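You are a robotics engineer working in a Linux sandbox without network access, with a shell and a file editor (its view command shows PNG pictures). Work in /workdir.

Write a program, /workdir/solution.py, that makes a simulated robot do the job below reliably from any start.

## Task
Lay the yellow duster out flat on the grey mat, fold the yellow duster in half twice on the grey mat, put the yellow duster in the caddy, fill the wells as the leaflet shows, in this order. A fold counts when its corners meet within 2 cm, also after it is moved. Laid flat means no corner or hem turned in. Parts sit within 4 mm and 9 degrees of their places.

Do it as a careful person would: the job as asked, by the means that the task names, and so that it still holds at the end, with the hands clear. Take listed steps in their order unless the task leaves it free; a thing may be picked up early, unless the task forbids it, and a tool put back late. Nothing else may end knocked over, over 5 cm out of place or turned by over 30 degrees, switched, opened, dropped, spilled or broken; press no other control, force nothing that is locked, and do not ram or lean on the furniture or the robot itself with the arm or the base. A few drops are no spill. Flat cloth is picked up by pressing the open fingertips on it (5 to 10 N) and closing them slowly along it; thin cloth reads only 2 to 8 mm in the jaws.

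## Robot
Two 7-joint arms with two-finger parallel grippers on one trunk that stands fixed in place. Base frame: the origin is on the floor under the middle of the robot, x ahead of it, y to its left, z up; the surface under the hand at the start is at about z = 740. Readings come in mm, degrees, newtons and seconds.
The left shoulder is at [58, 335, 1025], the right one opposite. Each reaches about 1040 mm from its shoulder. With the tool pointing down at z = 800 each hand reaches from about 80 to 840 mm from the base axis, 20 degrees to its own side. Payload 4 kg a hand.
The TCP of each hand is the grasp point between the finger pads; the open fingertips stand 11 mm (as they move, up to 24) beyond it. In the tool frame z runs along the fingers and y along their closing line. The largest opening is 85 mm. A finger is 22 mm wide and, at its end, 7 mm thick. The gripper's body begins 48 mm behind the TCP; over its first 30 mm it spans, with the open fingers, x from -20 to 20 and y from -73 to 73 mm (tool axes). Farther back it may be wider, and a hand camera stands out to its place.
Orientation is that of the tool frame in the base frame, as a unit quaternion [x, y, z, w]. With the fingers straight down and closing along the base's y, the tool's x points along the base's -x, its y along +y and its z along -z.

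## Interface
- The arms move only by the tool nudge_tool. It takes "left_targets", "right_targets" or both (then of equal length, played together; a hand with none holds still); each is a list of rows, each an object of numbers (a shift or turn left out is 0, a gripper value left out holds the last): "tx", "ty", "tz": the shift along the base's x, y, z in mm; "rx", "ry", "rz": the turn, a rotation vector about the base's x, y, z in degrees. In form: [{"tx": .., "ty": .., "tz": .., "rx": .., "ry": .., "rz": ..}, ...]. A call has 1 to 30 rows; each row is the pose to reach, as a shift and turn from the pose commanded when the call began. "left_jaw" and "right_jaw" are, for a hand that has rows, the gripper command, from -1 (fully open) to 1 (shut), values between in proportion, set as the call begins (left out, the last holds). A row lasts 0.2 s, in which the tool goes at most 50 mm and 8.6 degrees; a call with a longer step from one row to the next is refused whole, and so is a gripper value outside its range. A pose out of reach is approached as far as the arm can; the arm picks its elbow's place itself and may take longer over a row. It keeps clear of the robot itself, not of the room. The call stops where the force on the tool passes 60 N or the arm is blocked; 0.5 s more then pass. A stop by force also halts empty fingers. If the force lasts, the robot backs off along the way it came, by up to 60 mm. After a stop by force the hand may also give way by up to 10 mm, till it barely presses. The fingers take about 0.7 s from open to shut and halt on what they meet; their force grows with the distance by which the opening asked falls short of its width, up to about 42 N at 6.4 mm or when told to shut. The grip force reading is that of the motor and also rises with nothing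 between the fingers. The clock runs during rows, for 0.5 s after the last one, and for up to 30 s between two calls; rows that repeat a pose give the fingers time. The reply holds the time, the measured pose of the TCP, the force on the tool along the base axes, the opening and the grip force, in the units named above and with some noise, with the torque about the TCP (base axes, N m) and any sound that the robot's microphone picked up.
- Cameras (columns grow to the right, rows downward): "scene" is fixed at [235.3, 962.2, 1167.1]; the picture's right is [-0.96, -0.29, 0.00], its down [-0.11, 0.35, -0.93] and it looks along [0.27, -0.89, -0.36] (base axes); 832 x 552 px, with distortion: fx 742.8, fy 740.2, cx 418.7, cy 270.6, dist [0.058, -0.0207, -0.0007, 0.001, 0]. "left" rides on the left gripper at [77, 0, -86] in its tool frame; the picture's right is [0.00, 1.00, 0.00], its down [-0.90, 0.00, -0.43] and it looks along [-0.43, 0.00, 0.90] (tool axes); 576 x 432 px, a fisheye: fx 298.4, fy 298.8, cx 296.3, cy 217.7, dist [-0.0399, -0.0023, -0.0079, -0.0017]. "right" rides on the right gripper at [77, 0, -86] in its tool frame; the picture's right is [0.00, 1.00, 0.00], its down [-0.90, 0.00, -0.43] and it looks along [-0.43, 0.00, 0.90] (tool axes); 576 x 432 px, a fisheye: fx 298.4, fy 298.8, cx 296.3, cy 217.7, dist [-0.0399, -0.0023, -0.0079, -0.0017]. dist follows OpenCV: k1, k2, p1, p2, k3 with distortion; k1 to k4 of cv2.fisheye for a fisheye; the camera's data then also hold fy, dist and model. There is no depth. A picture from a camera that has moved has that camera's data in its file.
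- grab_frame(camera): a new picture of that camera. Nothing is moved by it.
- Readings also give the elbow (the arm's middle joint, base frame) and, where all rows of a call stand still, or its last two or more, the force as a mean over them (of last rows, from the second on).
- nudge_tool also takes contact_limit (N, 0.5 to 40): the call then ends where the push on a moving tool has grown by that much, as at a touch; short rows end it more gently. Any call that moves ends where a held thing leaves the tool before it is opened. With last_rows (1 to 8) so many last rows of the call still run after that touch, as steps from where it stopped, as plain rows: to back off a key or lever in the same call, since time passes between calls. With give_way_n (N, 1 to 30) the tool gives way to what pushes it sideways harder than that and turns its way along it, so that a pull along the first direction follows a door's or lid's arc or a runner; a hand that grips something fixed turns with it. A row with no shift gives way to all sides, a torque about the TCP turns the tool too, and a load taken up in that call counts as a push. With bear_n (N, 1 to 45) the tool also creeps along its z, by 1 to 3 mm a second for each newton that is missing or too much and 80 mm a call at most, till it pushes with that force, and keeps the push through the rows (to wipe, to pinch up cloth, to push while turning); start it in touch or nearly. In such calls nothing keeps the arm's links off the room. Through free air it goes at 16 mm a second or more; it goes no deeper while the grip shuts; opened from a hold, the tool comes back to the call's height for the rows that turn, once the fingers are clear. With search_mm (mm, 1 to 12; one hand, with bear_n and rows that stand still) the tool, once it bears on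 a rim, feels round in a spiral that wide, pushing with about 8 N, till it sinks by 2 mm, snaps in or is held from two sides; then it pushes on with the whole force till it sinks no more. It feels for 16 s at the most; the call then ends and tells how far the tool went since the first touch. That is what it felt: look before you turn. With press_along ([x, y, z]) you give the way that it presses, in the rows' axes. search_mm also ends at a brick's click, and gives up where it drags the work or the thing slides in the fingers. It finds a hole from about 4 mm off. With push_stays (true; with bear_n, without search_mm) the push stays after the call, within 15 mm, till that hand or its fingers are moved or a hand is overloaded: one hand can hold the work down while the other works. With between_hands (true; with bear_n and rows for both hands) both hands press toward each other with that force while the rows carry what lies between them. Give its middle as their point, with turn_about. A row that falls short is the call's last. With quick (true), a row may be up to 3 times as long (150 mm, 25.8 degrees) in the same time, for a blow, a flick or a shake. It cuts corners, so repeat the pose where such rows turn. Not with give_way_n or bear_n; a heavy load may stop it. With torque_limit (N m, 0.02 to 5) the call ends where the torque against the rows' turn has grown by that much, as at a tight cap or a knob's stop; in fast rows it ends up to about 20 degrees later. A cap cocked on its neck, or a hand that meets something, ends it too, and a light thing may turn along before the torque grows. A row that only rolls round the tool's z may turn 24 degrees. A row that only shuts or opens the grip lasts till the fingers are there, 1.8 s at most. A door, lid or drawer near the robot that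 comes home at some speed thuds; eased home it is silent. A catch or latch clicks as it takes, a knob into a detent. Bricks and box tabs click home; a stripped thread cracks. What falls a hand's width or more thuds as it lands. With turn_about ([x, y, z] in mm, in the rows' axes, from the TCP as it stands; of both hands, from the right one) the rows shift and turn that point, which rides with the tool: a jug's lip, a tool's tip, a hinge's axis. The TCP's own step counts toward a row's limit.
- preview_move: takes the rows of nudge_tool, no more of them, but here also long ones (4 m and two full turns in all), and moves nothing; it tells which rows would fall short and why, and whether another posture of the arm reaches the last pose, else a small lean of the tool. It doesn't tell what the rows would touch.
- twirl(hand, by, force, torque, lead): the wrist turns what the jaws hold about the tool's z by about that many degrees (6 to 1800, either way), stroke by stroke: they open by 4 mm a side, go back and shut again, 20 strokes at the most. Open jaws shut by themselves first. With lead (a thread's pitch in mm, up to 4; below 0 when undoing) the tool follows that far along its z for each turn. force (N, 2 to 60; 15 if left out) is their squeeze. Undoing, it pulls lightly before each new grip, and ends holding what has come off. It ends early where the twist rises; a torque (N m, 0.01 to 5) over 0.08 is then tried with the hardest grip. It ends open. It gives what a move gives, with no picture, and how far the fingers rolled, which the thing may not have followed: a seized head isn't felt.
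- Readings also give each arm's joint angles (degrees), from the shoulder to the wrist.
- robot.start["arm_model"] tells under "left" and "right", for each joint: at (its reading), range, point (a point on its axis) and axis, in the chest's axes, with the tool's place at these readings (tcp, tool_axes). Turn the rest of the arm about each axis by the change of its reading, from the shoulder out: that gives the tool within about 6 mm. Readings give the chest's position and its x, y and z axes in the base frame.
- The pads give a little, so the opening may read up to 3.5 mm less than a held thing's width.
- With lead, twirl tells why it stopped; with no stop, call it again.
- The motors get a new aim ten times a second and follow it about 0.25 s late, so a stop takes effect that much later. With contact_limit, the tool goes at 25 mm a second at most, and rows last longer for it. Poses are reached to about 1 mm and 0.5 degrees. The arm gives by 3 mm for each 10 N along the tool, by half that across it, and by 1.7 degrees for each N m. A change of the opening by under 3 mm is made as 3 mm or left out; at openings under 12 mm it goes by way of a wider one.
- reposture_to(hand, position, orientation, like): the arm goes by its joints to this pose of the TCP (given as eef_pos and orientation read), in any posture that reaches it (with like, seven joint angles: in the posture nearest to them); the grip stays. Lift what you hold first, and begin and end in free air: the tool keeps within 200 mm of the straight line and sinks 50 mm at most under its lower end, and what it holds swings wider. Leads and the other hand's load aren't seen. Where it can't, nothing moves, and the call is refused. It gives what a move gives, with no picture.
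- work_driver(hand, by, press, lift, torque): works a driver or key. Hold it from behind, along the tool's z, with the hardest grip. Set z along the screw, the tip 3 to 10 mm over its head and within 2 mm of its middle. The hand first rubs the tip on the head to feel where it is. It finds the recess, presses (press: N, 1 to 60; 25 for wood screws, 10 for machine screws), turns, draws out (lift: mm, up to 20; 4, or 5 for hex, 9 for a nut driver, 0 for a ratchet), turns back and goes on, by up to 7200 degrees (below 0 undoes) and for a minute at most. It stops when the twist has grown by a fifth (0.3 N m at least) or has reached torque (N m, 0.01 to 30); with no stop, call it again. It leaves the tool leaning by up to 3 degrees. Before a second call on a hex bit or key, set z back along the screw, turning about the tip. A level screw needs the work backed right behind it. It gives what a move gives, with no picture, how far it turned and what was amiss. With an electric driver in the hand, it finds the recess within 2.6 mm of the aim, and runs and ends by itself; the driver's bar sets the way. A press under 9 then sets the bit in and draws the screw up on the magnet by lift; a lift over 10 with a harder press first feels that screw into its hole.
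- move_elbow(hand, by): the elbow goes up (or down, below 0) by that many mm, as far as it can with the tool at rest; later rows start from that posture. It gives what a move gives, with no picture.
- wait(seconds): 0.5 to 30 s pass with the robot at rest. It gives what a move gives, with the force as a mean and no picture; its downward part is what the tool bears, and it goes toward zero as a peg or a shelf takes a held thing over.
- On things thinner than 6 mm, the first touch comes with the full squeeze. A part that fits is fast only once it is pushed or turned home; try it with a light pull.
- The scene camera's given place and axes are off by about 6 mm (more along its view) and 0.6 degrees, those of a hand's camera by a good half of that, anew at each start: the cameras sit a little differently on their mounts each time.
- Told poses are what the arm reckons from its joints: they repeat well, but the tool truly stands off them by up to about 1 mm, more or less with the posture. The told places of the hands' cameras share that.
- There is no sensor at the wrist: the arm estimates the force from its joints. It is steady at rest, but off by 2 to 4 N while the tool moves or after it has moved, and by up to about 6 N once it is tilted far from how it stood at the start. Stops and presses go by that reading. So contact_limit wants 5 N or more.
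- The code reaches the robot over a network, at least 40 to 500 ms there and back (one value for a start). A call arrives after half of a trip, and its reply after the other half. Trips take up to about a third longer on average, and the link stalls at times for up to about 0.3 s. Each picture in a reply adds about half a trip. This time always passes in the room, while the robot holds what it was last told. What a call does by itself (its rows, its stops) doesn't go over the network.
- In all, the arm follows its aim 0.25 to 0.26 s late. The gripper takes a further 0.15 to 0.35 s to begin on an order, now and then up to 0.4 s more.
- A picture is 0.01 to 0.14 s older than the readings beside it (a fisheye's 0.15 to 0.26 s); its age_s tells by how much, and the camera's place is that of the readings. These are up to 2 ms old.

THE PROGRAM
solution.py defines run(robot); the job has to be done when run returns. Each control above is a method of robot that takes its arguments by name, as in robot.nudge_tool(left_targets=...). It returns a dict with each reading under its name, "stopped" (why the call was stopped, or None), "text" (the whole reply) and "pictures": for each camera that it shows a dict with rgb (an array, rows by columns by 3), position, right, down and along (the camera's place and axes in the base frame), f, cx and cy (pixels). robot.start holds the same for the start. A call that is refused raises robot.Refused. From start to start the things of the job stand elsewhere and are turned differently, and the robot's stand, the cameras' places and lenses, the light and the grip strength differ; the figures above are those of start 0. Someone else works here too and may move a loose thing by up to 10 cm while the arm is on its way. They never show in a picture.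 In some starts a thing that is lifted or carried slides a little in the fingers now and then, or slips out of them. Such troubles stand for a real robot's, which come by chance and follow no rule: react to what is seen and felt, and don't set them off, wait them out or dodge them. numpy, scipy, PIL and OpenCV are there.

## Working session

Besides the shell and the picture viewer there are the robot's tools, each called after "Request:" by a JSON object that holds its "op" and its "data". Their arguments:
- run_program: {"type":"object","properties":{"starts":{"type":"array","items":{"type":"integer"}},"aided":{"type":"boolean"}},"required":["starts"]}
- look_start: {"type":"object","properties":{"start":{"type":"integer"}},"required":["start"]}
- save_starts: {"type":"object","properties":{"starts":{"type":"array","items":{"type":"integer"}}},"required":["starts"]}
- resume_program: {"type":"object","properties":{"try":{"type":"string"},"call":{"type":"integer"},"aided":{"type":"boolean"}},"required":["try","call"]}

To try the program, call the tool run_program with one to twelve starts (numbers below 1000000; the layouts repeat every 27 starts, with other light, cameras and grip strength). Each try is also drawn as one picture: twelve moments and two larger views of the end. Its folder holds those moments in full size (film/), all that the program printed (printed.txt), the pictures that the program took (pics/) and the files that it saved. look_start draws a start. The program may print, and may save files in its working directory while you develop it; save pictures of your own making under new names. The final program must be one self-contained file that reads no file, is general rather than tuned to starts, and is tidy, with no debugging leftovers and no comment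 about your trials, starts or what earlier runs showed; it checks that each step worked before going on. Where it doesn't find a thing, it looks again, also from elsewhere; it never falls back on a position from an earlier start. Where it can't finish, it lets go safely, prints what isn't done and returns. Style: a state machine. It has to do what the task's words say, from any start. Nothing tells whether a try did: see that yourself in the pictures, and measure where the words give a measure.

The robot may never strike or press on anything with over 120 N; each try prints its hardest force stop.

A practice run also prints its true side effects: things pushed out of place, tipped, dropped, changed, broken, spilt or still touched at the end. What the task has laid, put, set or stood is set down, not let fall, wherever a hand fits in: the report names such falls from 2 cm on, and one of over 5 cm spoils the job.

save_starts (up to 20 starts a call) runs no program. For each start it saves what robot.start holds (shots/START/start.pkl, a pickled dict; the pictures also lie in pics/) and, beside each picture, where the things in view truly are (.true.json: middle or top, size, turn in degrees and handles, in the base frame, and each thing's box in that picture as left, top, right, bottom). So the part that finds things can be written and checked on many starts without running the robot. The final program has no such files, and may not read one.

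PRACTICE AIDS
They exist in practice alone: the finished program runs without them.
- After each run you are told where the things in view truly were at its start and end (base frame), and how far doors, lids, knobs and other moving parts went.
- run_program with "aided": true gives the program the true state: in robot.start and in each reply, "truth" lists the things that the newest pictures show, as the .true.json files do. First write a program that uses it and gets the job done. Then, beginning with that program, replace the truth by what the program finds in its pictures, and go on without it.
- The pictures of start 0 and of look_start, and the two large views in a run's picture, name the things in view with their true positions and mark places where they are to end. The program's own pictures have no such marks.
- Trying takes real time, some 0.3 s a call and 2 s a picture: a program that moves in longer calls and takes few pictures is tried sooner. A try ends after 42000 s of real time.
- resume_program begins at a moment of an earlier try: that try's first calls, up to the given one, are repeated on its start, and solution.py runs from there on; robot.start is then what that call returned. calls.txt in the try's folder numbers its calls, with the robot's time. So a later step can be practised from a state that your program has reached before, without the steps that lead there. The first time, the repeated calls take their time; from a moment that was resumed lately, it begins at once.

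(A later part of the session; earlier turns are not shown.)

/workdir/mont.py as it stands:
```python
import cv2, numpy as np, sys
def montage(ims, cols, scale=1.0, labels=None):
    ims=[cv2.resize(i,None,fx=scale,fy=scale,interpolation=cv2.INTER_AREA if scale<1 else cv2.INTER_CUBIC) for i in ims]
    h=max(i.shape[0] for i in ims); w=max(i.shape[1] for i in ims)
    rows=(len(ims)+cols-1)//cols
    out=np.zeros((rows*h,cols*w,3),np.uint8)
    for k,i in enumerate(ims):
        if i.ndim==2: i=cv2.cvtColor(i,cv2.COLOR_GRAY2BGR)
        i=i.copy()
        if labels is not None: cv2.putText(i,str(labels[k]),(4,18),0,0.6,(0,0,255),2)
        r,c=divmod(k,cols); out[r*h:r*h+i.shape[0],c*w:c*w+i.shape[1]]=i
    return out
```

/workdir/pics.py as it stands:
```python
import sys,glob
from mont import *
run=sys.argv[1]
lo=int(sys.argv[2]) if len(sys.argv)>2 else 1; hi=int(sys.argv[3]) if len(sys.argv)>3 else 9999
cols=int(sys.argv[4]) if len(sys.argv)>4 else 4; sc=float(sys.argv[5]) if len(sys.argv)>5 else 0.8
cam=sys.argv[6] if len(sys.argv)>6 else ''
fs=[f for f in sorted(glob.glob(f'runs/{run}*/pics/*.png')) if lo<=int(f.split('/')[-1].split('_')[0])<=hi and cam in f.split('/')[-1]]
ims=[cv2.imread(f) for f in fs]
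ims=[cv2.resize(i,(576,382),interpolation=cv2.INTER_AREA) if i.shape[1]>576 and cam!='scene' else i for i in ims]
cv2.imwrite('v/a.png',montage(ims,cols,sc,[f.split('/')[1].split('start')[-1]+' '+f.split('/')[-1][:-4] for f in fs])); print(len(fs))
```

Request:
{"op": "run_program", "data": {"starts": [19,11], "aided": true}}

```text
start 19: the program ran to its end; ended at 50 s after 28 calls; force stops 0; side effects: none; picture: runs/011_start19/film.png
truly, at the start (base frame, mm): yellow duster middle [697.0, -361.0, 740.0], its own corners [[893.0, -461.0, 741.0], [796.0, -174.0, 742.0], [508.0, -271.0, 741.0], [620.0, -462.0, 753.0]], 99% lying open; grey mat top [545.0, -10.0, 744.0], turned -91.0 degrees; caddy top [478.0, 308.0, 746.0], turned -91.0 degrees; caddy middle [527.0, 307.0, 755.0], turned -91.0 degrees; silver paint bottle middle [575.0, 460.0, 783.0], turned -141.0 degrees; gold paint bottle middle [688.0, 628.0, 755.0], turned -18.0 degrees; black paint bottle middle [490.0, 525.0, 783.0], turned 73.0 degrees; white glue bottle middle [737.0, 480.0, 757.0], turned 93.0 degrees; red paint dauber middle [538.0, 433.0, 751.0], turned 64.0 degrees; blue paint dauber middle [425.0, 527.0, 776.0], turned -22.0 degrees; green paint dauber middle [632.0, 546.0, 776.0], turned -180.0 degrees; orange paint dauber middle [345.0, 501.0, 751.0], turned -89.0 degrees; bottle board middle [530.0, 520.0, 743.0], turned -90.0 degrees; caddy leaflet middle [866.0, 366.0, 873.0], turned -96.0 degrees; grey mat middle [545.0, -10.0, 742.0], turned -91.0 degrees
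truly, at the end (base frame, mm): yellow duster middle [562.0, 6.0, 746.0], its own corners [[405.0, -148.0, 745.0], [686.0, -143.0, 745.0], [721.0, 119.0, 746.0], [425.0, 152.0, 745.0]], 94% lying open; grey mat top [545.0, -10.0, 744.0], turned -91.0 degrees; caddy top [478.0, 308.0, 746.0], turned -91.0 degrees; caddy middle [527.0, 307.0, 755.0], turned -91.0 degrees; silver paint bottle middle [575.0, 460.0, 783.0], turned -141.0 degrees; gold paint bottle middle [688.0, 628.0, 755.0], turned -18.0 degrees; black paint bottle middle [490.0, 525.0, 783.0], turned 73.0 degrees; white glue bottle middle [737.0, 480.0, 757.0], turned 93.0 degrees; red paint dauber middle [538.0, 433.0, 751.0], turned 64.0 degrees; blue paint dauber middle [425.0, 527.0, 776.0], turned -22.0 degrees; green paint dauber middle [632.0, 546.0, 776.0], turned -180.0 degrees; orange paint dauber middle [345.0, 501.0, 751.0], turned -89.0 degrees; grey mat middle [545.0, -10.0, 742.0], turned -91.0 degrees
   duster [[893.0, -461.0, 741.0], [796.0, -174.0, 742.0], [508.0, -271.0, 741.0], [620.0, -462.0, 753.0]] open 0.99 top 753.0
leans 14 6
4 bear right t 11.7 p [796.7, -208.5, 764.6] F [-1.5, -1.1, 6.6] w 38.4 g 0.8 q [15.3, 75.8, 32.6, 27.3, -33.7, 75.2, 18.2] 
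5 close right t 13.5 p [796.9, -208.5, 766.0] F [-0.5, -1.3, 6.7] w 1.9 g 37.8 q [15.5, 75.4, 32.7, 28.1, -33.7, 74.7, 18.4] 
6  left t 15.5 p [545.1, -198.1, 830.9] F [-0.3, -0.2, 1.5] w 85.2 g 0.0 q [13.5, 60.2, -44.3, 93.5, -49.5, -10.4, 93.5] 
6  right t 15.5 p [796.9, -208.5, 766.0] F [-0.5, -0.9, 6.7] w 1.9 g 38.2 q [15.5, 75.4, 32.6, 28.1, -33.7, 74.7, 18.4] 
8 bear left t 18.8 p [539.7, -269.4, 764.4] F [0.2, 1.3, 5.2] w 38.1 g 0.4 q [21.5, 71.5, -44.9, 82.9, -47.7, -14.7, 94.8] 
9 close left t 24.7 p [547.4, -266.8, 765.5] F [4.8, 1.8, 6.6] w 2.5 g 7.2 q [21.6, 71.2, -44.3, 82.5, -47.7, -14.7, 94.6] 
14 up left t 34.0 p [413.3, 116.1, 1077.8] F [1.1, -2.1, -0.6] w 1.9 g 6.8 q [21.9, 14.5, -12.2, 84.1, 3.1, 81.6, 141.9] 
14 up right t 34.0 p [395.9, -132.5, 1079.0] F [1.3, 2.8, -1.8] w 1.6 g 38.2 q [84.8, 20.8, 77.3, 90.1, -20.5, 85.1, -97.6] 
   duster [[423.0, -162.0, 800.0], [406.0, -140.0, 1042.0], [451.0, 121.0, 1065.0], [410.0, 129.0, 785.0]] open 0.14 top 1076.0
17 down left t 40.2 p [680.5, 112.1, 774.8] F [-3.3, -1.6, 6.4] w 1.9 g 7.4 q [16.0, 63.1, -8.4, 52.3, 8.0, 65.1, 152.8] 
17 down right t 40.2 p [662.0, -136.7, 770.5] F [0.1, 2.4, -1.0] w 1.6 g 37.8 q [38.0, 66.7, 50.8, 62.1, -48.7, 71.2, -82.4] 
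   duster [[405.0, -148.0, 745.0], [675.0, -144.0, 745.0], [712.0, 127.0, 767.0], [425.0, 152.0, 745.0]] open 0.93 top 772.0
22 open right t 44.6 p [662.1, -138.3, 767.8] F [-0.5, -1.8, 4.3] w 38.1 g 0.2 q [38.0, 66.8, 50.8, 62.5, -48.8, 70.6, -82.7] 
22 open left t 44.6 p [680.9, 113.1, 771.8] F [2.5, -0.6, 0.1] w 38.1 g 0.1 q [15.9, 63.2, -8.4, 52.6, 8.1, 64.6, 152.9] 
   duster [[405.0, -148.0, 745.0], [686.0, -143.0, 745.0], [721.0, 119.0, 746.0], [425.0, 152.0, 745.0]] open 0.94 top 767.0

start 11: the program ran to its end; ended at 48 s after 27 calls; force stops 0; side effects: none; picture: runs/011_start11/film.png
truly, at the start (base frame, mm): yellow duster middle [735.0, -456.0, 741.0], its own corners [[940.0, -536.0, 741.0], [815.0, -261.0, 742.0], [538.0, -385.0, 741.0], [680.0, -540.0, 749.0]], 98% lying open; grey mat top [595.0, -100.0, 744.0], turned -86.0 degrees; caddy top [531.0, 220.0, 746.0], turned -90.0 degrees; caddy middle [580.0, 220.0, 755.0], turned -90.0 degrees; silver paint bottle middle [399.0, 395.0, 755.0], turned -94.0 degrees; gold paint bottle middle [690.0, 477.0, 783.0], turned -159.0 degrees; black paint bottle middle [715.0, 368.0, 783.0], turned -123.0 degrees; white glue bottle middle [648.0, 558.0, 757.0], turned -7.0 degrees; red paint dauber middle [423.0, 445.0, 770.0], turned -60.0 degrees; blue paint dauber middle [628.0, 443.0, 776.0], turned 170.0 degrees; green paint dauber middle [520.0, 338.0, 769.0], turned 103.0 degrees; orange paint dauber middle [580.0, 337.0, 770.0], turned 56.0 degrees; grey mat middle [595.0, -100.0, 742.0], turned -86.0 degrees; bottle board middle [595.0, 422.0, 743.0], turned -93.0 degrees
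truly, at the end (base frame, mm): yellow duster middle [613.0, -78.0, 745.0], its own corners [[466.0, -242.0, 745.0], [748.0, -219.0, 745.0], [759.0, 67.0, 746.0], [467.0, 59.0, 745.0]], 96% lying open; grey mat top [595.0, -100.0, 744.0], turned -86.0 degrees; caddy top [531.0, 220.0, 746.0], turned -90.0 degrees; caddy middle [580.0, 220.0, 755.0], turned -90.0 degrees; silver paint bottle middle [399.0, 395.0, 755.0], turned -94.0 degrees; gold paint bottle middle [690.0, 477.0, 783.0], turned -159.0 degrees; black paint bottle middle [715.0, 368.0, 783.0], turned -123.0 degrees; white glue bottle middle [648.0, 558.0, 757.0], turned -7.0 degrees; red paint dauber middle [423.0, 445.0, 770.0], turned -60.0 degrees; blue paint dauber middle [628.0, 443.0, 776.0], turned 170.0 degrees; green paint dauber middle [520.0, 338.0, 769.0], turned 103.0 degrees; orange paint dauber middle [580.0, 337.0, 770.0], turned 56.0 degrees; grey mat middle [595.0, -100.0, 742.0], turned -86.0 degrees; caddy leaflet middle [908.0, 171.0, 873.0], turned -87.0 degrees
   duster [[940.0, -536.0, 741.0], [815.0, -261.0, 742.0], [538.0, -385.0, 741.0], [680.0, -540.0, 749.0]] open 0.98 top 754.0
leans 32 8
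3 bear right t 8.5 p [819.3, -294.5, 764.7] F [-0.8, 0.1, 6.3] w 38.1 g 1.0 q [1.5, 76.3, 1.1, 23.5, -4.4, 72.5, 23.9] 
4 close right t 10.3 p [819.8, -291.2, 766.1] F [-0.3, 1.5, 7.9] w 2.1 g 38.6 q [1.6, 75.8, 1.0, 24.3, -4.5, 71.8, 23.8] 
5  left t 13.0 p [575.1, -308.0, 831.3] F [1.2, -0.9, -1.2] w 85.2 g 0.0 q [39.3, 59.8, -15.7, 72.6, -23.4, 2.3, 42.0] 
5  right t 13.0 p [819.8, -291.2, 766.1] F [0.2, 1.8, 6.5] w 2.1 g 38.2 q [1.6, 75.8, 1.0, 24.3, -4.4, 71.8, 23.8] 
7 bear left t 16.4 p [571.0, -381.4, 763.5] F [-0.1, 1.4, 5.0] w 38.1 g 0.6 q [49.3, 71.5, -6.7, 56.0, -25.2, 5.9, 36.2] 
8 close left t 22.4 p [578.8, -379.0, 764.6] F [5.6, 2.2, 7.6] w 2.7 g 7.7 q [48.8, 71.7, -6.9, 55.7, -24.8, 5.5, 36.5] 
13 up left t 31.6 p [453.6, 15.3, 1078.5] F [0.8, -3.7, -0.6] w 2.1 g 5.2 q [21.2, 29.9, -31.7, 64.8, 14.9, 89.0, 121.5] 
13 up right t 31.6 p [457.3, -234.9, 1078.6] F [2.0, 1.3, -1.3] w 1.5 g 38.7 q [32.1, 13.7, 24.3, 85.6, -5.3, 82.0, -93.8] 
   duster [[479.0, -259.0, 799.0], [468.0, -239.0, 1042.0], [492.0, 27.0, 1069.0], [449.0, 35.0, 794.0]] open 0.14 top 1078.0
16 down left t 37.5 p [723.3, 34.3, 773.0] F [-1.2, -2.2, 3.2] w 2.4 g 4.9 q [19.7, 74.2, -24.0, 29.7, 26.0, 75.4, 138.8] 
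16 down right t 37.5 p [723.2, -216.2, 771.2] F [0.8, 2.5, -0.3] w 1.5 g 39.1 q [16.2, 65.9, 19.3, 47.3, -18.8, 69.2, -87.1] 
   duster [[466.0, -242.0, 745.0], [736.0, -220.0, 745.0], [759.0, 54.0, 761.0], [467.0, 59.0, 745.0]] open 0.93 top 771.0
21 open right t 41.7 p [723.3, -216.4, 768.1] F [-0.4, 0.3, 3.0] w 38.1 g 0.4 q [16.2, 66.1, 19.2, 47.6, -18.8, 68.7, -87.1] 
21 open left t 41.7 p [722.8, 34.8, 768.6] F [1.7, -0.7, 1.4] w 38.4 g 0.1 q [19.6, 74.0, -23.9, 31.0, 26.2, 74.1, 138.3] 
SHORT left 115.15880339774294 None [31.8, 70.2, -23.8, 4.1, 24.5, 104.4, 143.1]
SHORT right 130.60088054833327 None [16.1, 33.5, 22.1, 78.8, -12.6, 70.1, -79.1]
   duster [[466.0, -242.0, 745.0], [748.0, -219.0, 745.0], [759.0, 67.0, 746.0], [467.0, 59.0, 745.0]] open 0.96 top 758.0
```

```bash
cd /workdir; python3 pics.py 011 1 999 6 0.56
```

```text
24
```

View /workdir/v/a.png

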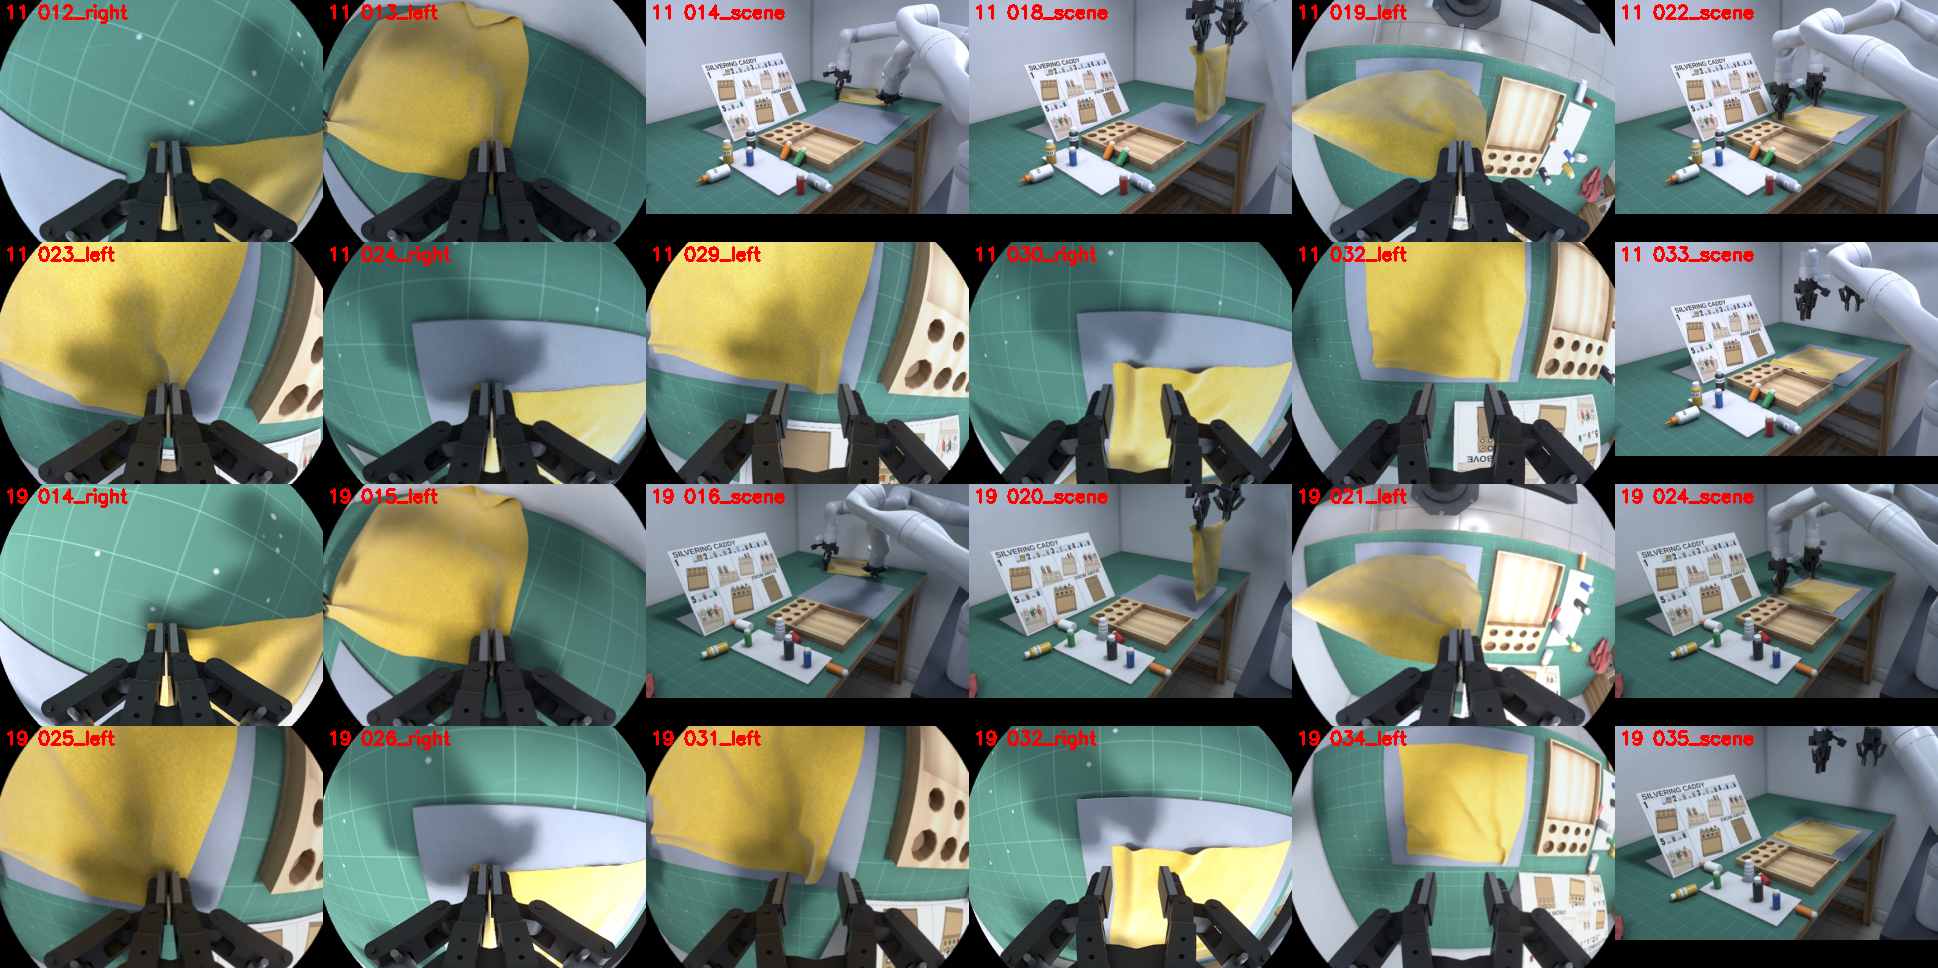

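```bash
cd /workdir; ls; ls runs; cat devlib.py; cat solution.py
```

```text
__pycache__
devlib.py
mont.py
pics
pics.py
pr.sh
runs
shots
solution.py
src
start0
truth.py
v
003_start0
004_start0
005_start0
006_start0
007_start1
007_start10
007_start11
007_start14
008_start10
009_start10
009_start11
009_start19
010_start11
010_start19
011_start11
011_start19
import numpy as np, time, cv2, json, pickle
from scipy.spatial.transform import Rotation as Rot, Slerp
UP=np.array([0,0,1.])
DOWN=np.diag([-1.,1,-1])
def unit(v): v=np.asarray(v,float); return v/np.linalg.norm(v)
def rot(axis,deg): return Rot.from_rotvec(unit(axis)*np.radians(deg)).as_matrix()
def hdir(deg): return np.array([np.cos(np.radians(deg)),np.sin(np.radians(deg)),0])
def tool(yaw=0,lean=0,toward=0):
    """yaw about vertical, fingers lean by `lean` toward heading"""
    return rot(np.cross(hdir(toward),UP),lean)@rot(UP,yaw)@DOWN
def jaw(w): return float(np.clip(1-2*w/85,-1,1))
class Cam:
    def __init__(s,p):
        s.pos=np.array(p['position'],float)
        R=np.array([p['right'],p['down'],p['along']],float).T
        u,_,vt=np.linalg.svd(R); s.R=u@vt
        s.f=np.array([p['f'],p['fy']]); s.c=np.array([p['cx'],p['cy']]); s.k=np.array(p['dist']); s.fish=p['model']=='fisheye'
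        s.rgb=p.get('rgb')
    def project(s,P):
        q=(np.asarray(P,float)-s.pos)@s.R
        if s.fish:
            r=np.hypot(q[...,0],q[...,1])+1e-9; t=np.arctan2(r,q[...,2]); t2=t*t; k=s.k
            d=t*(1+t2*(k[0]+t2*(k[1]+t2*(k[2]+t2*k[3]))))
            d=np.where(t>1.35,9,d)
            return q[...,:2]*(d/r)[...,None]*s.f+s.c
        x=q[...,0]/q[...,2]; y=q[...,1]/q[...,2]; r2=x*x+y*y; k=s.k
        g=1+r2*(k[0]+r2*(k[1]+r2*k[4]))
        return np.stack([x*g+2*k[2]*x*y+k[3]*(r2+2*x*x),y*g+k[2]*(r2+2*y*y)+2*k[3]*x*y],-1)*s.f+s.c
    def ortho(s,x0,x1,y0,y1,z,step=1.):
        X,Y=np.meshgrid(np.arange(x1,x0,-step),np.arange(y1,y0,-step),indexing='ij')
        uv=s.project(np.stack([X,Y,np.full(X.shape,float(z))],-1)).astype(np.float32)
        return cv2.remap(s.rgb,uv[...,0],uv[...,1],cv2.INTER_LINEAR)
def loadcam(path):
    p=json.load(open(path+'.json')); p['rgb']=cv2.imread(path+'.png')[...,::-1].copy(); return Cam(p)
class Bot:
    def __init__(s,robot):
        s.robot=robot; s.r=robot.start; s.truth={}; s.note(robot.start); s.n=0
    def note(s,r):
        if 'left_eef_pos' in r: s.r=r
        for t in r.get('truth') or []:
            s.truth[t['name']+('_top' if 'top' in t else '')]=t
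        s.n=getattr(s,'n',0)+1
        return r
    def pose(s,h): return np.array(s.r[h+'_eef_pos']),Rot.from_quat(s.r[h+'_orientation']).as_matrix()
    def look(s,c):
        r=s.note(s.robot.grab_frame(camera=c)); return Cam(r['pictures'][c])
    def show(s,h,tag=''):
        r=s.r; print(s.n,tag,h,'t',r['time'],'p',r[h+'_eef_pos'],'F',r[h+'_wrist_force'],'w',r[h+'_width'],'g',r[h+'_grip_force'],'q',r[h+'_joint angles'],r['stopped'] or '')
    def play(s,paths,jaws=None,**kw):
        n=max(len(v) for v in paths.values())
        for k in range(0,n,30):
            a={}
            for h,v in paths.items():
                v=v+[v[-1]]*(n-len(v))
                p0,R0=s.pose(h); rows=[]; prev=np.zeros(3)
                for p,R in v[k:k+30]:
                    w=Rot.from_matrix(R@R0.T).as_rotvec(degrees=True); nw=np.linalg.norm(w)
                    if nw>90 and w@prev<0: w=w*(1-360/nw)
                    prev=w
                    rows.append(dict(zip(('tx','ty','tz','rx','ry','rz'),map(float,[*(p-p0),*w]))))
                a[h+'_targets']=rows
                if jaws and h in jaws and k==0: a[h+'_jaw']=jaw(jaws[h])
            r=s.note(s.robot.nudge_tool(**a,**kw))
            if r['stopped']: break
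        return r
    def go(s,step=40,turn=7.5,jaws=None,left=None,right=None,**kw):
        goals={h:(g if isinstance(g,list) else [g]) for h,g in (('left',left),('right',right)) if g is not None}
        cur={h:s.pose(h) for h in goals}; paths={h:[] for h in goals}
        for i in range(len(next(iter(goals.values())))):
            seg={}
            for h,g in goals.items():
                p,R=g[i]; p=np.asarray(p,float); R=cur[h][1] if R is None else R
                seg[h]=(p,R,Rot.from_matrix(R@cur[h][1].T).as_rotvec())
            n=max(max(np.linalg.norm(v[0]-cur[h][0])/step,np.degrees(np.linalg.norm(v[2]))/turn) for h,v in seg.items())
            n=max(1,int(np.ceil(n)))
            for h,(p,R,w) in seg.items():
                for k in range(1,n+1):
                    paths[h].append((cur[h][0]+(p-cur[h][0])*k/n,Rot.from_rotvec(w*k/n).as_matrix()@cur[h][1]))
                cur[h]=(p,R)
        return s.play(paths,jaws,**kw)
    def hold(s,jaws,n=3,**kw):
        a={}
        for h,w in jaws.items():
            a[h+'_targets']=[{'tz':0.}]*n
            if w is not None: a[h+'_jaw']=jaw(w)
        return s.note(s.robot.nudge_tool(**a,**kw))
    def duster(s):
        d=s.truth['yellow duster']; print('   duster',d.get('own_corners'),'open',d.get('lies_open'),'top',d['top_z']); return np.array(d['own_corners'])
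class Arm:
    def __init__(s,start,h):
        m=start['arm_model'][h]; o=np.array(start['chest position'])
        s.q0=np.array(m['at']); s.lim=np.array(m['range']); s.pt=np.array(m['point'])+o
        s.ax=np.array([unit(a) for a in m['axis']]); s.p0=np.array(m['tcp'])+o; s.R0=np.array(m['tool_axes']).T
    def fk(s,q):
        R=np.eye(3); t=np.zeros(3); P=[]; A=[]
        Rs=Rot.from_rotvec(s.ax*np.radians(q-s.q0)[:,None]).as_matrix()
        for i in range(7):
            P.append(R@s.pt[i]+t); A.append(R@s.ax[i])
            t=t+R@(s.pt[i]-Rs[i]@s.pt[i]); R=R@Rs[i]
        return R@s.p0+t,R@s.R0,np.array(P),np.array(A)
    def ik(s,p,R,q,iters=40):
        q=np.array(q,float); mid=s.lim.mean(1); half=(s.lim[:,1]-s.lim[:,0])/2
        for _ in range(iters):
            p1,R1,P,A=s.fk(q)
            e=np.r_[(p-p1)/300,Rot.from_matrix(R@R1.T).as_rotvec()]
            J=np.c_[np.cross(A,p1-P)/300,A].T
            Ji=J.T@np.linalg.inv(J@J.T+1e-3*np.eye(6))
            n=np.linalg.svd(J)[2][-1]
            g=-((q-mid)/half)**3
            d=np.degrees(Ji@e)+n*(n@g)*20
            q=np.clip(q+d*min(1,20/max(1e-9,abs(d).max())),s.lim[:,0],s.lim[:,1])
        p1,R1,P,A=s.fk(q)
        return q,np.linalg.norm(p-p1)+5*np.degrees(Rot.from_matrix(R@R1.T).magnitude())
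def heading(v): return np.degrees(np.arctan2(v[1],v[0]))
def wrap(a,lo=-180): return (a-lo)%360+lo
def pinch(b,goals,w0=25,F=7,**kw):
    """goals: hand -> (tip point on surface, R)"""
    def at(dz): return {h:(g-R[:,2]*23+UP*dz,R) for h,(g,R) in goals.items()}
    a,c=at(40),at(9)
    b.go(**{h:[a[h],c[h]] for h in goals},jaws={h:w0 for h in goals})
    b.hold({h:None for h in goals},4,bear_n=F,press_along=[0,0,-1])
    for h in goals: b.show(h,'bear')
    b.hold({h:0 for h in goals},2,bear_n=F,press_along=[0,0,-1])
    for h in goals: b.show(h,'close')
def tiplen(w): return np.interp(w,[0,25,35,45,60,85],[24.2,24,23.1,22,18.8,11])
def press(b,hands,F=7):
    for k in range(4):
        b.hold({h:None for h in hands},3,bear_n=F,press_along=[0,0,-1])
        if all(b.r[h+'_wrist_force'][2]>F-2.5 for h in hands): break
def pinch(b,goals,w0=35,F=7,**kw):
    def at(dz): return {h:(g-R[:,2]*tiplen(w0)+UP*dz,R) for h,(g,R) in goals.items()}
    a,c=at(40),at(2)
    b.go(**{h:[a[h],c[h]] for h in goals},jaws={h:w0 for h in goals})
    press(b,goals,F)
    for h in goals: b.show(h,'bear')
    b.hold({h:0 for h in goals},2,bear_n=F,press_along=[0,0,-1])
    for h in goals: b.show(h,'close')
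SH={'left':np.array([60,335,1025.]),'right':np.array([60,-335,1025.])}
def minlean(h,g,t,lim=715):
    for lean in range(0,66,2):
        w=g-333*(hdir(t)*np.sin(np.radians(lean))-UP*np.cos(np.radians(lean)))
        if np.linalg.norm(w-SH[h])<lim: break
    return lean
def tcp(g,R,w):
    """TCP such that the lowest fingertip edge is at g"""
    s=R[2,0]; side=-np.clip(s*8,-1,1)*11
    return g-R[:,2]*tiplen(w)-R[:,0]*side
def pinch(b,goals,w0=38,F=7,**kw):
    def at(dz): return {h:(tcp(g,R,w0)+UP*dz,R) for h,(g,R) in goals.items()}
    a,c=at(40),at(2)
    b.go(**{h:[a[h],c[h]] for h in goals},jaws={h:w0 for h in goals})
    press(b,goals,F)
    for h in goals: b.show(h,'bear')
    b.hold({h:0 for h in goals},2,bear_n=F,press_along=[0,0,-1])
    for h in goals: b.show(h,'close')
def slerp(A,B,t): return Rot.from_rotvec(t*Rot.from_matrix(B@A.T).as_rotvec()).as_matrix()@A
def split(R):
    z=R[:,2]; ax=np.cross(-UP,z); s=np.linalg.norm(ax); lean=np.arctan2(s,-z[2])
    w=ax/s*lean if s>1e-9 else np.zeros(3)
    T=Rot.from_rotvec(-w).as_matrix()@R
    return w,heading(-T[:,0])
def join(w,yaw): return Rot.from_rotvec(w).as_matrix()@rot(UP,yaw)@DOWN
def bearing(h,p,R): return heading(p-310*R[:,2]-SH[h])
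def wound(b,h):
    p,R=b.pose(h); q=b.r[h+'_joint angles']; tw=q[6]+q[4]*np.cos(np.radians(q[5]))
    est=bearing(h,p,R)+180+(tw if h=='right' else -tw)
    return wrap(split(R)[1],est-180)
def travel(b,jaws=None,step=45,turn=8,**goals):
    goals={h:(g if isinstance(g,list) else [g]) for h,g in goals.items()}
    cur={h:(b.pose(h)[0],split(b.pose(h)[1])[0],wound(b,h)) for h in goals}; paths={h:[] for h in goals}
    for i in range(len(next(iter(goals.values())))):
        nxt={}
        for h,g in goals.items():
            p,R=g[i]; p=np.asarray(p,float)
            if R is None: nxt[h]=(p,cur[h][1],cur[h][2])
            else:
                w,y=split(R); nxt[h]=(p,w,wrap(y,bearing(h,p,R)))
        n=max(max(np.linalg.norm(nxt[h][0]-cur[h][0])/step,np.hypot(np.degrees(np.linalg.norm(nxt[h][1]-cur[h][1])),nxt[h][2]-cur[h][2])/turn*1.1) for h in goals)
        n=max(1,int(np.ceil(n)))
        for h in goals:
            for k in range(1,n+1):
                p,w,y=[a+(c-a)*k/n for a,c in zip(cur[h],nxt[h])]
                paths[h].append((p,join(w,y)))
        cur=nxt
    r=b.play(paths,jaws)
    for h in goals:
        err=np.linalg.norm(b.pose(h)[0]-paths[h][-1][0])
        if err>4: print('SHORT',h,err,r['stopped'],r[h+'_joint angles'])
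    return r
import sys; sys.path.insert(0,'/workdir')
from devlib import *
def run(robot):
    b=Bot(robot)
    C=b.duster(); M=np.array(b.truth['grey mat']['centre']); my=wrap(b.truth['grey mat']['yaw']+90)
    e=unit((C[1]-C[2])*[1,1,0]); th=heading(e); n=np.cross(e,UP)
    gl=C[2]+32*e+18*n; gl[2]=741
    gr=C[1]-18*e+32*n; gr[2]=741
    ll=minlean('left',gl,th-85); lr=minlean('right',gr,th); print('leans',ll,lr)
    ll=max(ll,48)
    RL=tool(95+th,ll,th-85); RR=tool(th-180,lr,th)
    pr,_=b.pose('right')
    travel(b,right=(gr+[-60,0,200],RR),left=([520,gl[1]+280,950],RL))
    pinch(b,{'right':(gr,RR)})
    b.go(left=(gl+[0,80,90],RL)); b.show('left'); b.show('right')
    pinch(b,{'left':(gl,RL)})
    b.look('right'); b.look('left'); b.look('scene')
    pl,_=b.pose('left'); pr,_=b.pose('right')
    half=np.linalg.norm((gl-gr))/2-2
    mid0=(gl+gr)/2; a0=heading(gr-gl)
    ex=hdir(my); mid1=M-ex*140; mid1[2]=744+310; a1=my-90-(th-a0)
    L=[];Rr=[]
    N=16
    for k in range(1,N+1):
        t=k/N; m=mid0+(mid1-mid0)*t; m[2]=mid0[2]+(mid1[2]-mid0[2])*min(1,t**0.8); a=a0+(a1-a0)*t; d=a-a0
        Rl=tool(95+th+d,ll*(1-t),th-85+d); Rq=tool(th-180+d,lr*(1-t),th+d)
        L.append((tcp(m-hdir(a)*half,Rl,0),Rl)); Rr.append((tcp(m+hdir(a)*half,Rq,0),Rq))
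    b.go(left=L,right=Rr,step=25,turn=5); b.show('left','up'); b.show('right','up')
    b.look('scene'); b.look('left'); b.duster()
    end=M+ex*(151-25); end[2]=747
    L=[];Rr=[]; le=minlean('left',end-hdir(a1)*half,my)
    for t,m in [(0.1,mid1+[0,0,-30]),(0.9,end-ex*25+[0,0,22]),(1,end)]:
        Rl=tool(95+th+d,le*t,my); Rq=tool(th-180+d)
        L.append((tcp(m-hdir(a1)*half,Rl,0),Rl)); Rr.append((tcp(m+hdir(a1)*half,Rq,0),Rq))
    b.go(left=L,right=Rr,step=20,turn=5); b.show('left','down'); b.show('right','down')
    b.look('scene'); b.look('left'); b.look('right'); b.duster()
    press(b,['left','right'],5)
    b.hold({'right':38,'left':38},2,bear_n=5,press_along=[0,0,-1]); b.show('right','open');b.show('left','open')
    pl,_=b.pose('left'); pr,_=b.pose('right')
    b.go(left=(pl+[0,0,50],None),right=(pr+[0,0,50],None))
    b.look('left'); b.look('right')
    travel(b,left=(M+[20,0,300],tool(0)),right=(M+[-100,-250,300],None))
    b.look('left'); b.look('scene');b.duster()
```

```bash
cd /workdir; cat truth.py mont.py pics.py pr.sh; cat shots/0/pics/000_scene.true.json | head -c 6000
```

```text
import json, pickle, numpy as np
def things(s):
    out={}
    for c in ['scene','left','right']:
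        for t in json.load(open(f'shots/{s}/pics/000_{c}.true.json'))['things']:
            k=t['name']+('_top' if 'top' in t else '')
            out.setdefault(k,t)
    return out
import cv2, numpy as np, sys
def montage(ims, cols, scale=1.0, labels=None):
    ims=[cv2.resize(i,None,fx=scale,fy=scale,interpolation=cv2.INTER_AREA if scale<1 else cv2.INTER_CUBIC) for i in ims]
    h=max(i.shape[0] for i in ims); w=max(i.shape[1] for i in ims)
    rows=(len(ims)+cols-1)//cols
    out=np.zeros((rows*h,cols*w,3),np.uint8)
    for k,i in enumerate(ims):
        if i.ndim==2: i=cv2.cvtColor(i,cv2.COLOR_GRAY2BGR)
        i=i.copy()
        if labels is not None: cv2.putText(i,str(labels[k]),(4,18),0,0.6,(0,0,255),2)
        r,c=divmod(k,cols); out[r*h:r*h+i.shape[0],c*w:c*w+i.shape[1]]=i
    return out
import sys,glob
from mont import *
run=sys.argv[1]
lo=int(sys.argv[2]) if len(sys.argv)>2 else 1; hi=int(sys.argv[3]) if len(sys.argv)>3 else 9999
cols=int(sys.argv[4]) if len(sys.argv)>4 else 4; sc=float(sys.argv[5]) if len(sys.argv)>5 else 0.8
cam=sys.argv[6] if len(sys.argv)>6 else ''
fs=[f for f in sorted(glob.glob(f'runs/{run}*/pics/*.png')) if lo<=int(f.split('/')[-1].split('_')[0])<=hi and cam in f.split('/')[-1]]
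ims=[cv2.imread(f) for f in fs]
ims=[cv2.resize(i,(576,382),interpolation=cv2.INTER_AREA) if i.shape[1]>576 and cam!='scene' else i for i in ims]
cv2.imwrite('v/a.png',montage(ims,cols,sc,[f.split('/')[1].split('start')[-1]+' '+f.split('/')[-1][:-4] for f in fs])); print(len(fs))
#!/bin/bash
# compact print of a run
sed -e 's/ q \[.*//' -e 's/\.0\([],]\)/\1/g' runs/$1*/printed.txt | cut -c1-${2:-140}
{"time_s": 0.0, "things": [{"name": "yellow duster", "centre": [739.0, -464.0, 741.0], "corners": [[561.0, -350.0, 744.0], [630.0, -644.0, 738.0], [927.0, -582.0, 741.0], [858.0, -287.0, 742.0]], "top_z": 746.0, "own_corners": [[927.0, -582.0, 741.0], [858.0, -287.0, 742.0], [561.0, -350.0, 744.0], [630.0, -644.0, 738.0]], "lies_open": 1.0, "box": [298, 174, 460, 215]}, {"name": "grey mat", "top": [545.0, -170.0, 744.0], "size": [356.0, 356.0], "yaw": -91.0}, {"name": "caddy", "top": [466.0, 158.0, 746.0], "size": [194.0, 200.0], "yaw": -89.0}, {"name": "caddy", "centre": [515.0, 158.0, 755.0], "size": [206.0, 310.0, 30.0], "yaw": -89.0, "tilt": 0, "foot_top_z": [740.0, 770.0], "box": [240, 271, 524, 392]}, {"name": "silver paint bottle", "centre": [384.0, 324.0, 783.0], "size": [30.0, 30.0, 74.0], "yaw": 54.0, "tilt": 0, "foot_top_z": [746.0, 820.0], "box": [443, 346, 474, 421]}, {"name": "gold paint bottle", "centre": [563.0, 388.0, 783.0], "size": [30.0, 30.0, 74.0], "yaw": -92.0, "tilt": 0, "foot_top_z": [746.0, 820.0], "box": [253, 350, 288, 426]}, {"name": "black paint bottle", "centre": [565.0, 322.0, 783.0], "size": [30.0, 30.0, 74.0], "yaw": 179.0, "tilt": 0, "foot_top_z": [746.0, 820.0], "box": [282, 323, 313, 393]}, {"name": "white glue bottle", "centre": [426.0, 380.0, 792.0], "size": [34.0, 34.0, 92.0], "yaw": -155.0, "tilt": 0, "foot_top_z": [746.0, 838.0], "box":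 [384, 353, 420, 445]}, {"name": "red paint dauber", "centre": [505.0, 299.0, 776.0], "size": [22.0, 22.0, 60.0], "yaw": -138.0, "tilt": 0, "foot_top_z": [746.0, 806.0], "box": [347, 334, 368, 389]}, {"name": "blue paint dauber", "centre": [513.0, 457.0, 751.0], "size": [22.0, 22.0, 60.0], "yaw": 176.0, "tilt": 90, "foot_top_z": [738.0, 763.0], "box": [263, 435, 312, 488]}, {"name": "green paint dauber", "centre": [411.0, 445.0, 770.0], "size": [22.0, 22.0, 60.0], "yaw": -172.0, "tilt": 0, "foot_top_z": [740.0, 800.0], "box": [382, 425, 407, 491]}, {"name": "orange paint dauber", "centre": [483.0, 378.0, 776.0], "size": [22.0, 22.0, 60.0], "yaw": -108.0, "tilt": 0, "foot_top_z": [746.0, 806.0], "box": [337, 372, 361, 431]}, {"name": "grey mat", "centre": [545.0, -170.0, 742.0], "size": [360.0, 360.0, 4.0], "yaw": -91.0, "tilt": 0, "foot_top_z": [740.0, 744.0], "box": [292, 213, 560, 300]}, {"name": "bottle board", "centre": [523.0, 361.0, 743.0], "size": [130.0, 290.0, 6.0], "yaw": -93.0, "tilt": 0, "foot_top_z": [740.0, 746.0], "box": [164, 360, 464, 483]}]}
```

View /workdir/start0/pics/000_scene.png

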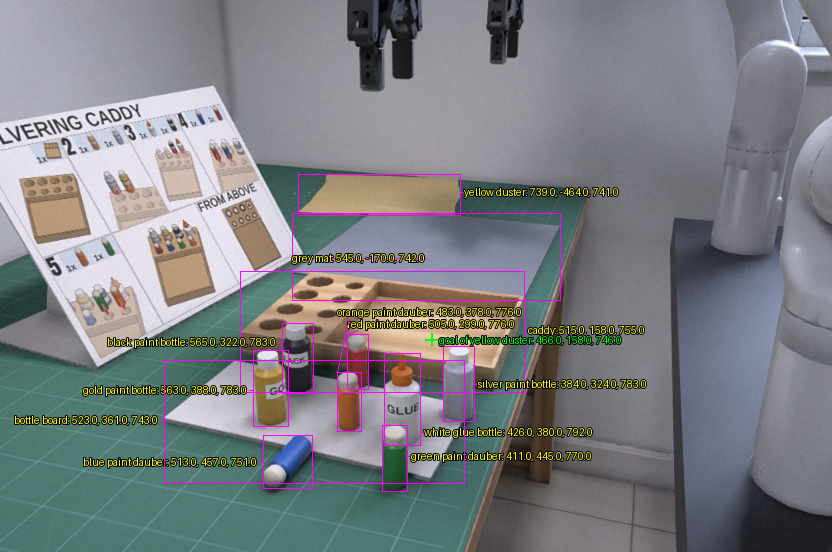

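```bash
cd /workdir; python pics.py 011_start19 1 999 4 0.7; ls runs/011_start19 runs/011_start19/pics; cat runs/011_start19/calls.txt | cut -c1-150 | head -60
```

```text
12
runs/011_start19:
calls.txt
film
film.png
pics
printed.txt
solution.py

runs/011_start19/pics:
000_left.json
000_left.png
000_right.json
000_right.png
000_scene.json
000_scene.png
014_right.json
014_right.png
015_left.json
015_left.png
016_scene.json
016_scene.png
020_scene.json
020_scene.png
021_left.json
021_left.png
024_scene.json
024_scene.png
025_left.json
025_left.png
026_right.json
026_right.png
031_left.json
031_left.png
032_right.json
032_right.png
034_left.json
034_left.png
035_scene.json
035_scene.png
1 6.9 s nudge_tool
2 8.6 s nudge_tool
3 10.4 s nudge_tool
4 11.7 s nudge_tool
5 13.5 s nudge_tool
6 15.5 s nudge_tool
7 17.4 s nudge_tool
8 18.8 s nudge_tool
9 24.7 s nudge_tool
10 25.0 s grab_frame
11 25.4 s grab_frame
12 25.7 s grab_frame
13 32.6 s nudge_tool
14 34.0 s nudge_tool
15 34.3 s grab_frame
16 34.7 s grab_frame
17 40.2 s nudge_tool
18 40.5 s grab_frame
19 41.0 s grab_frame
20 41.3 s grab_frame
21 42.8 s nudge_tool
22 44.6 s nudge_tool
23 45.8 s nudge_tool
24 46.0 s grab_frame
25 46.5 s grab_frame
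26 49.0 s nudge_tool
27 49.2 s grab_frame
28 49.6 s grab_frame
```

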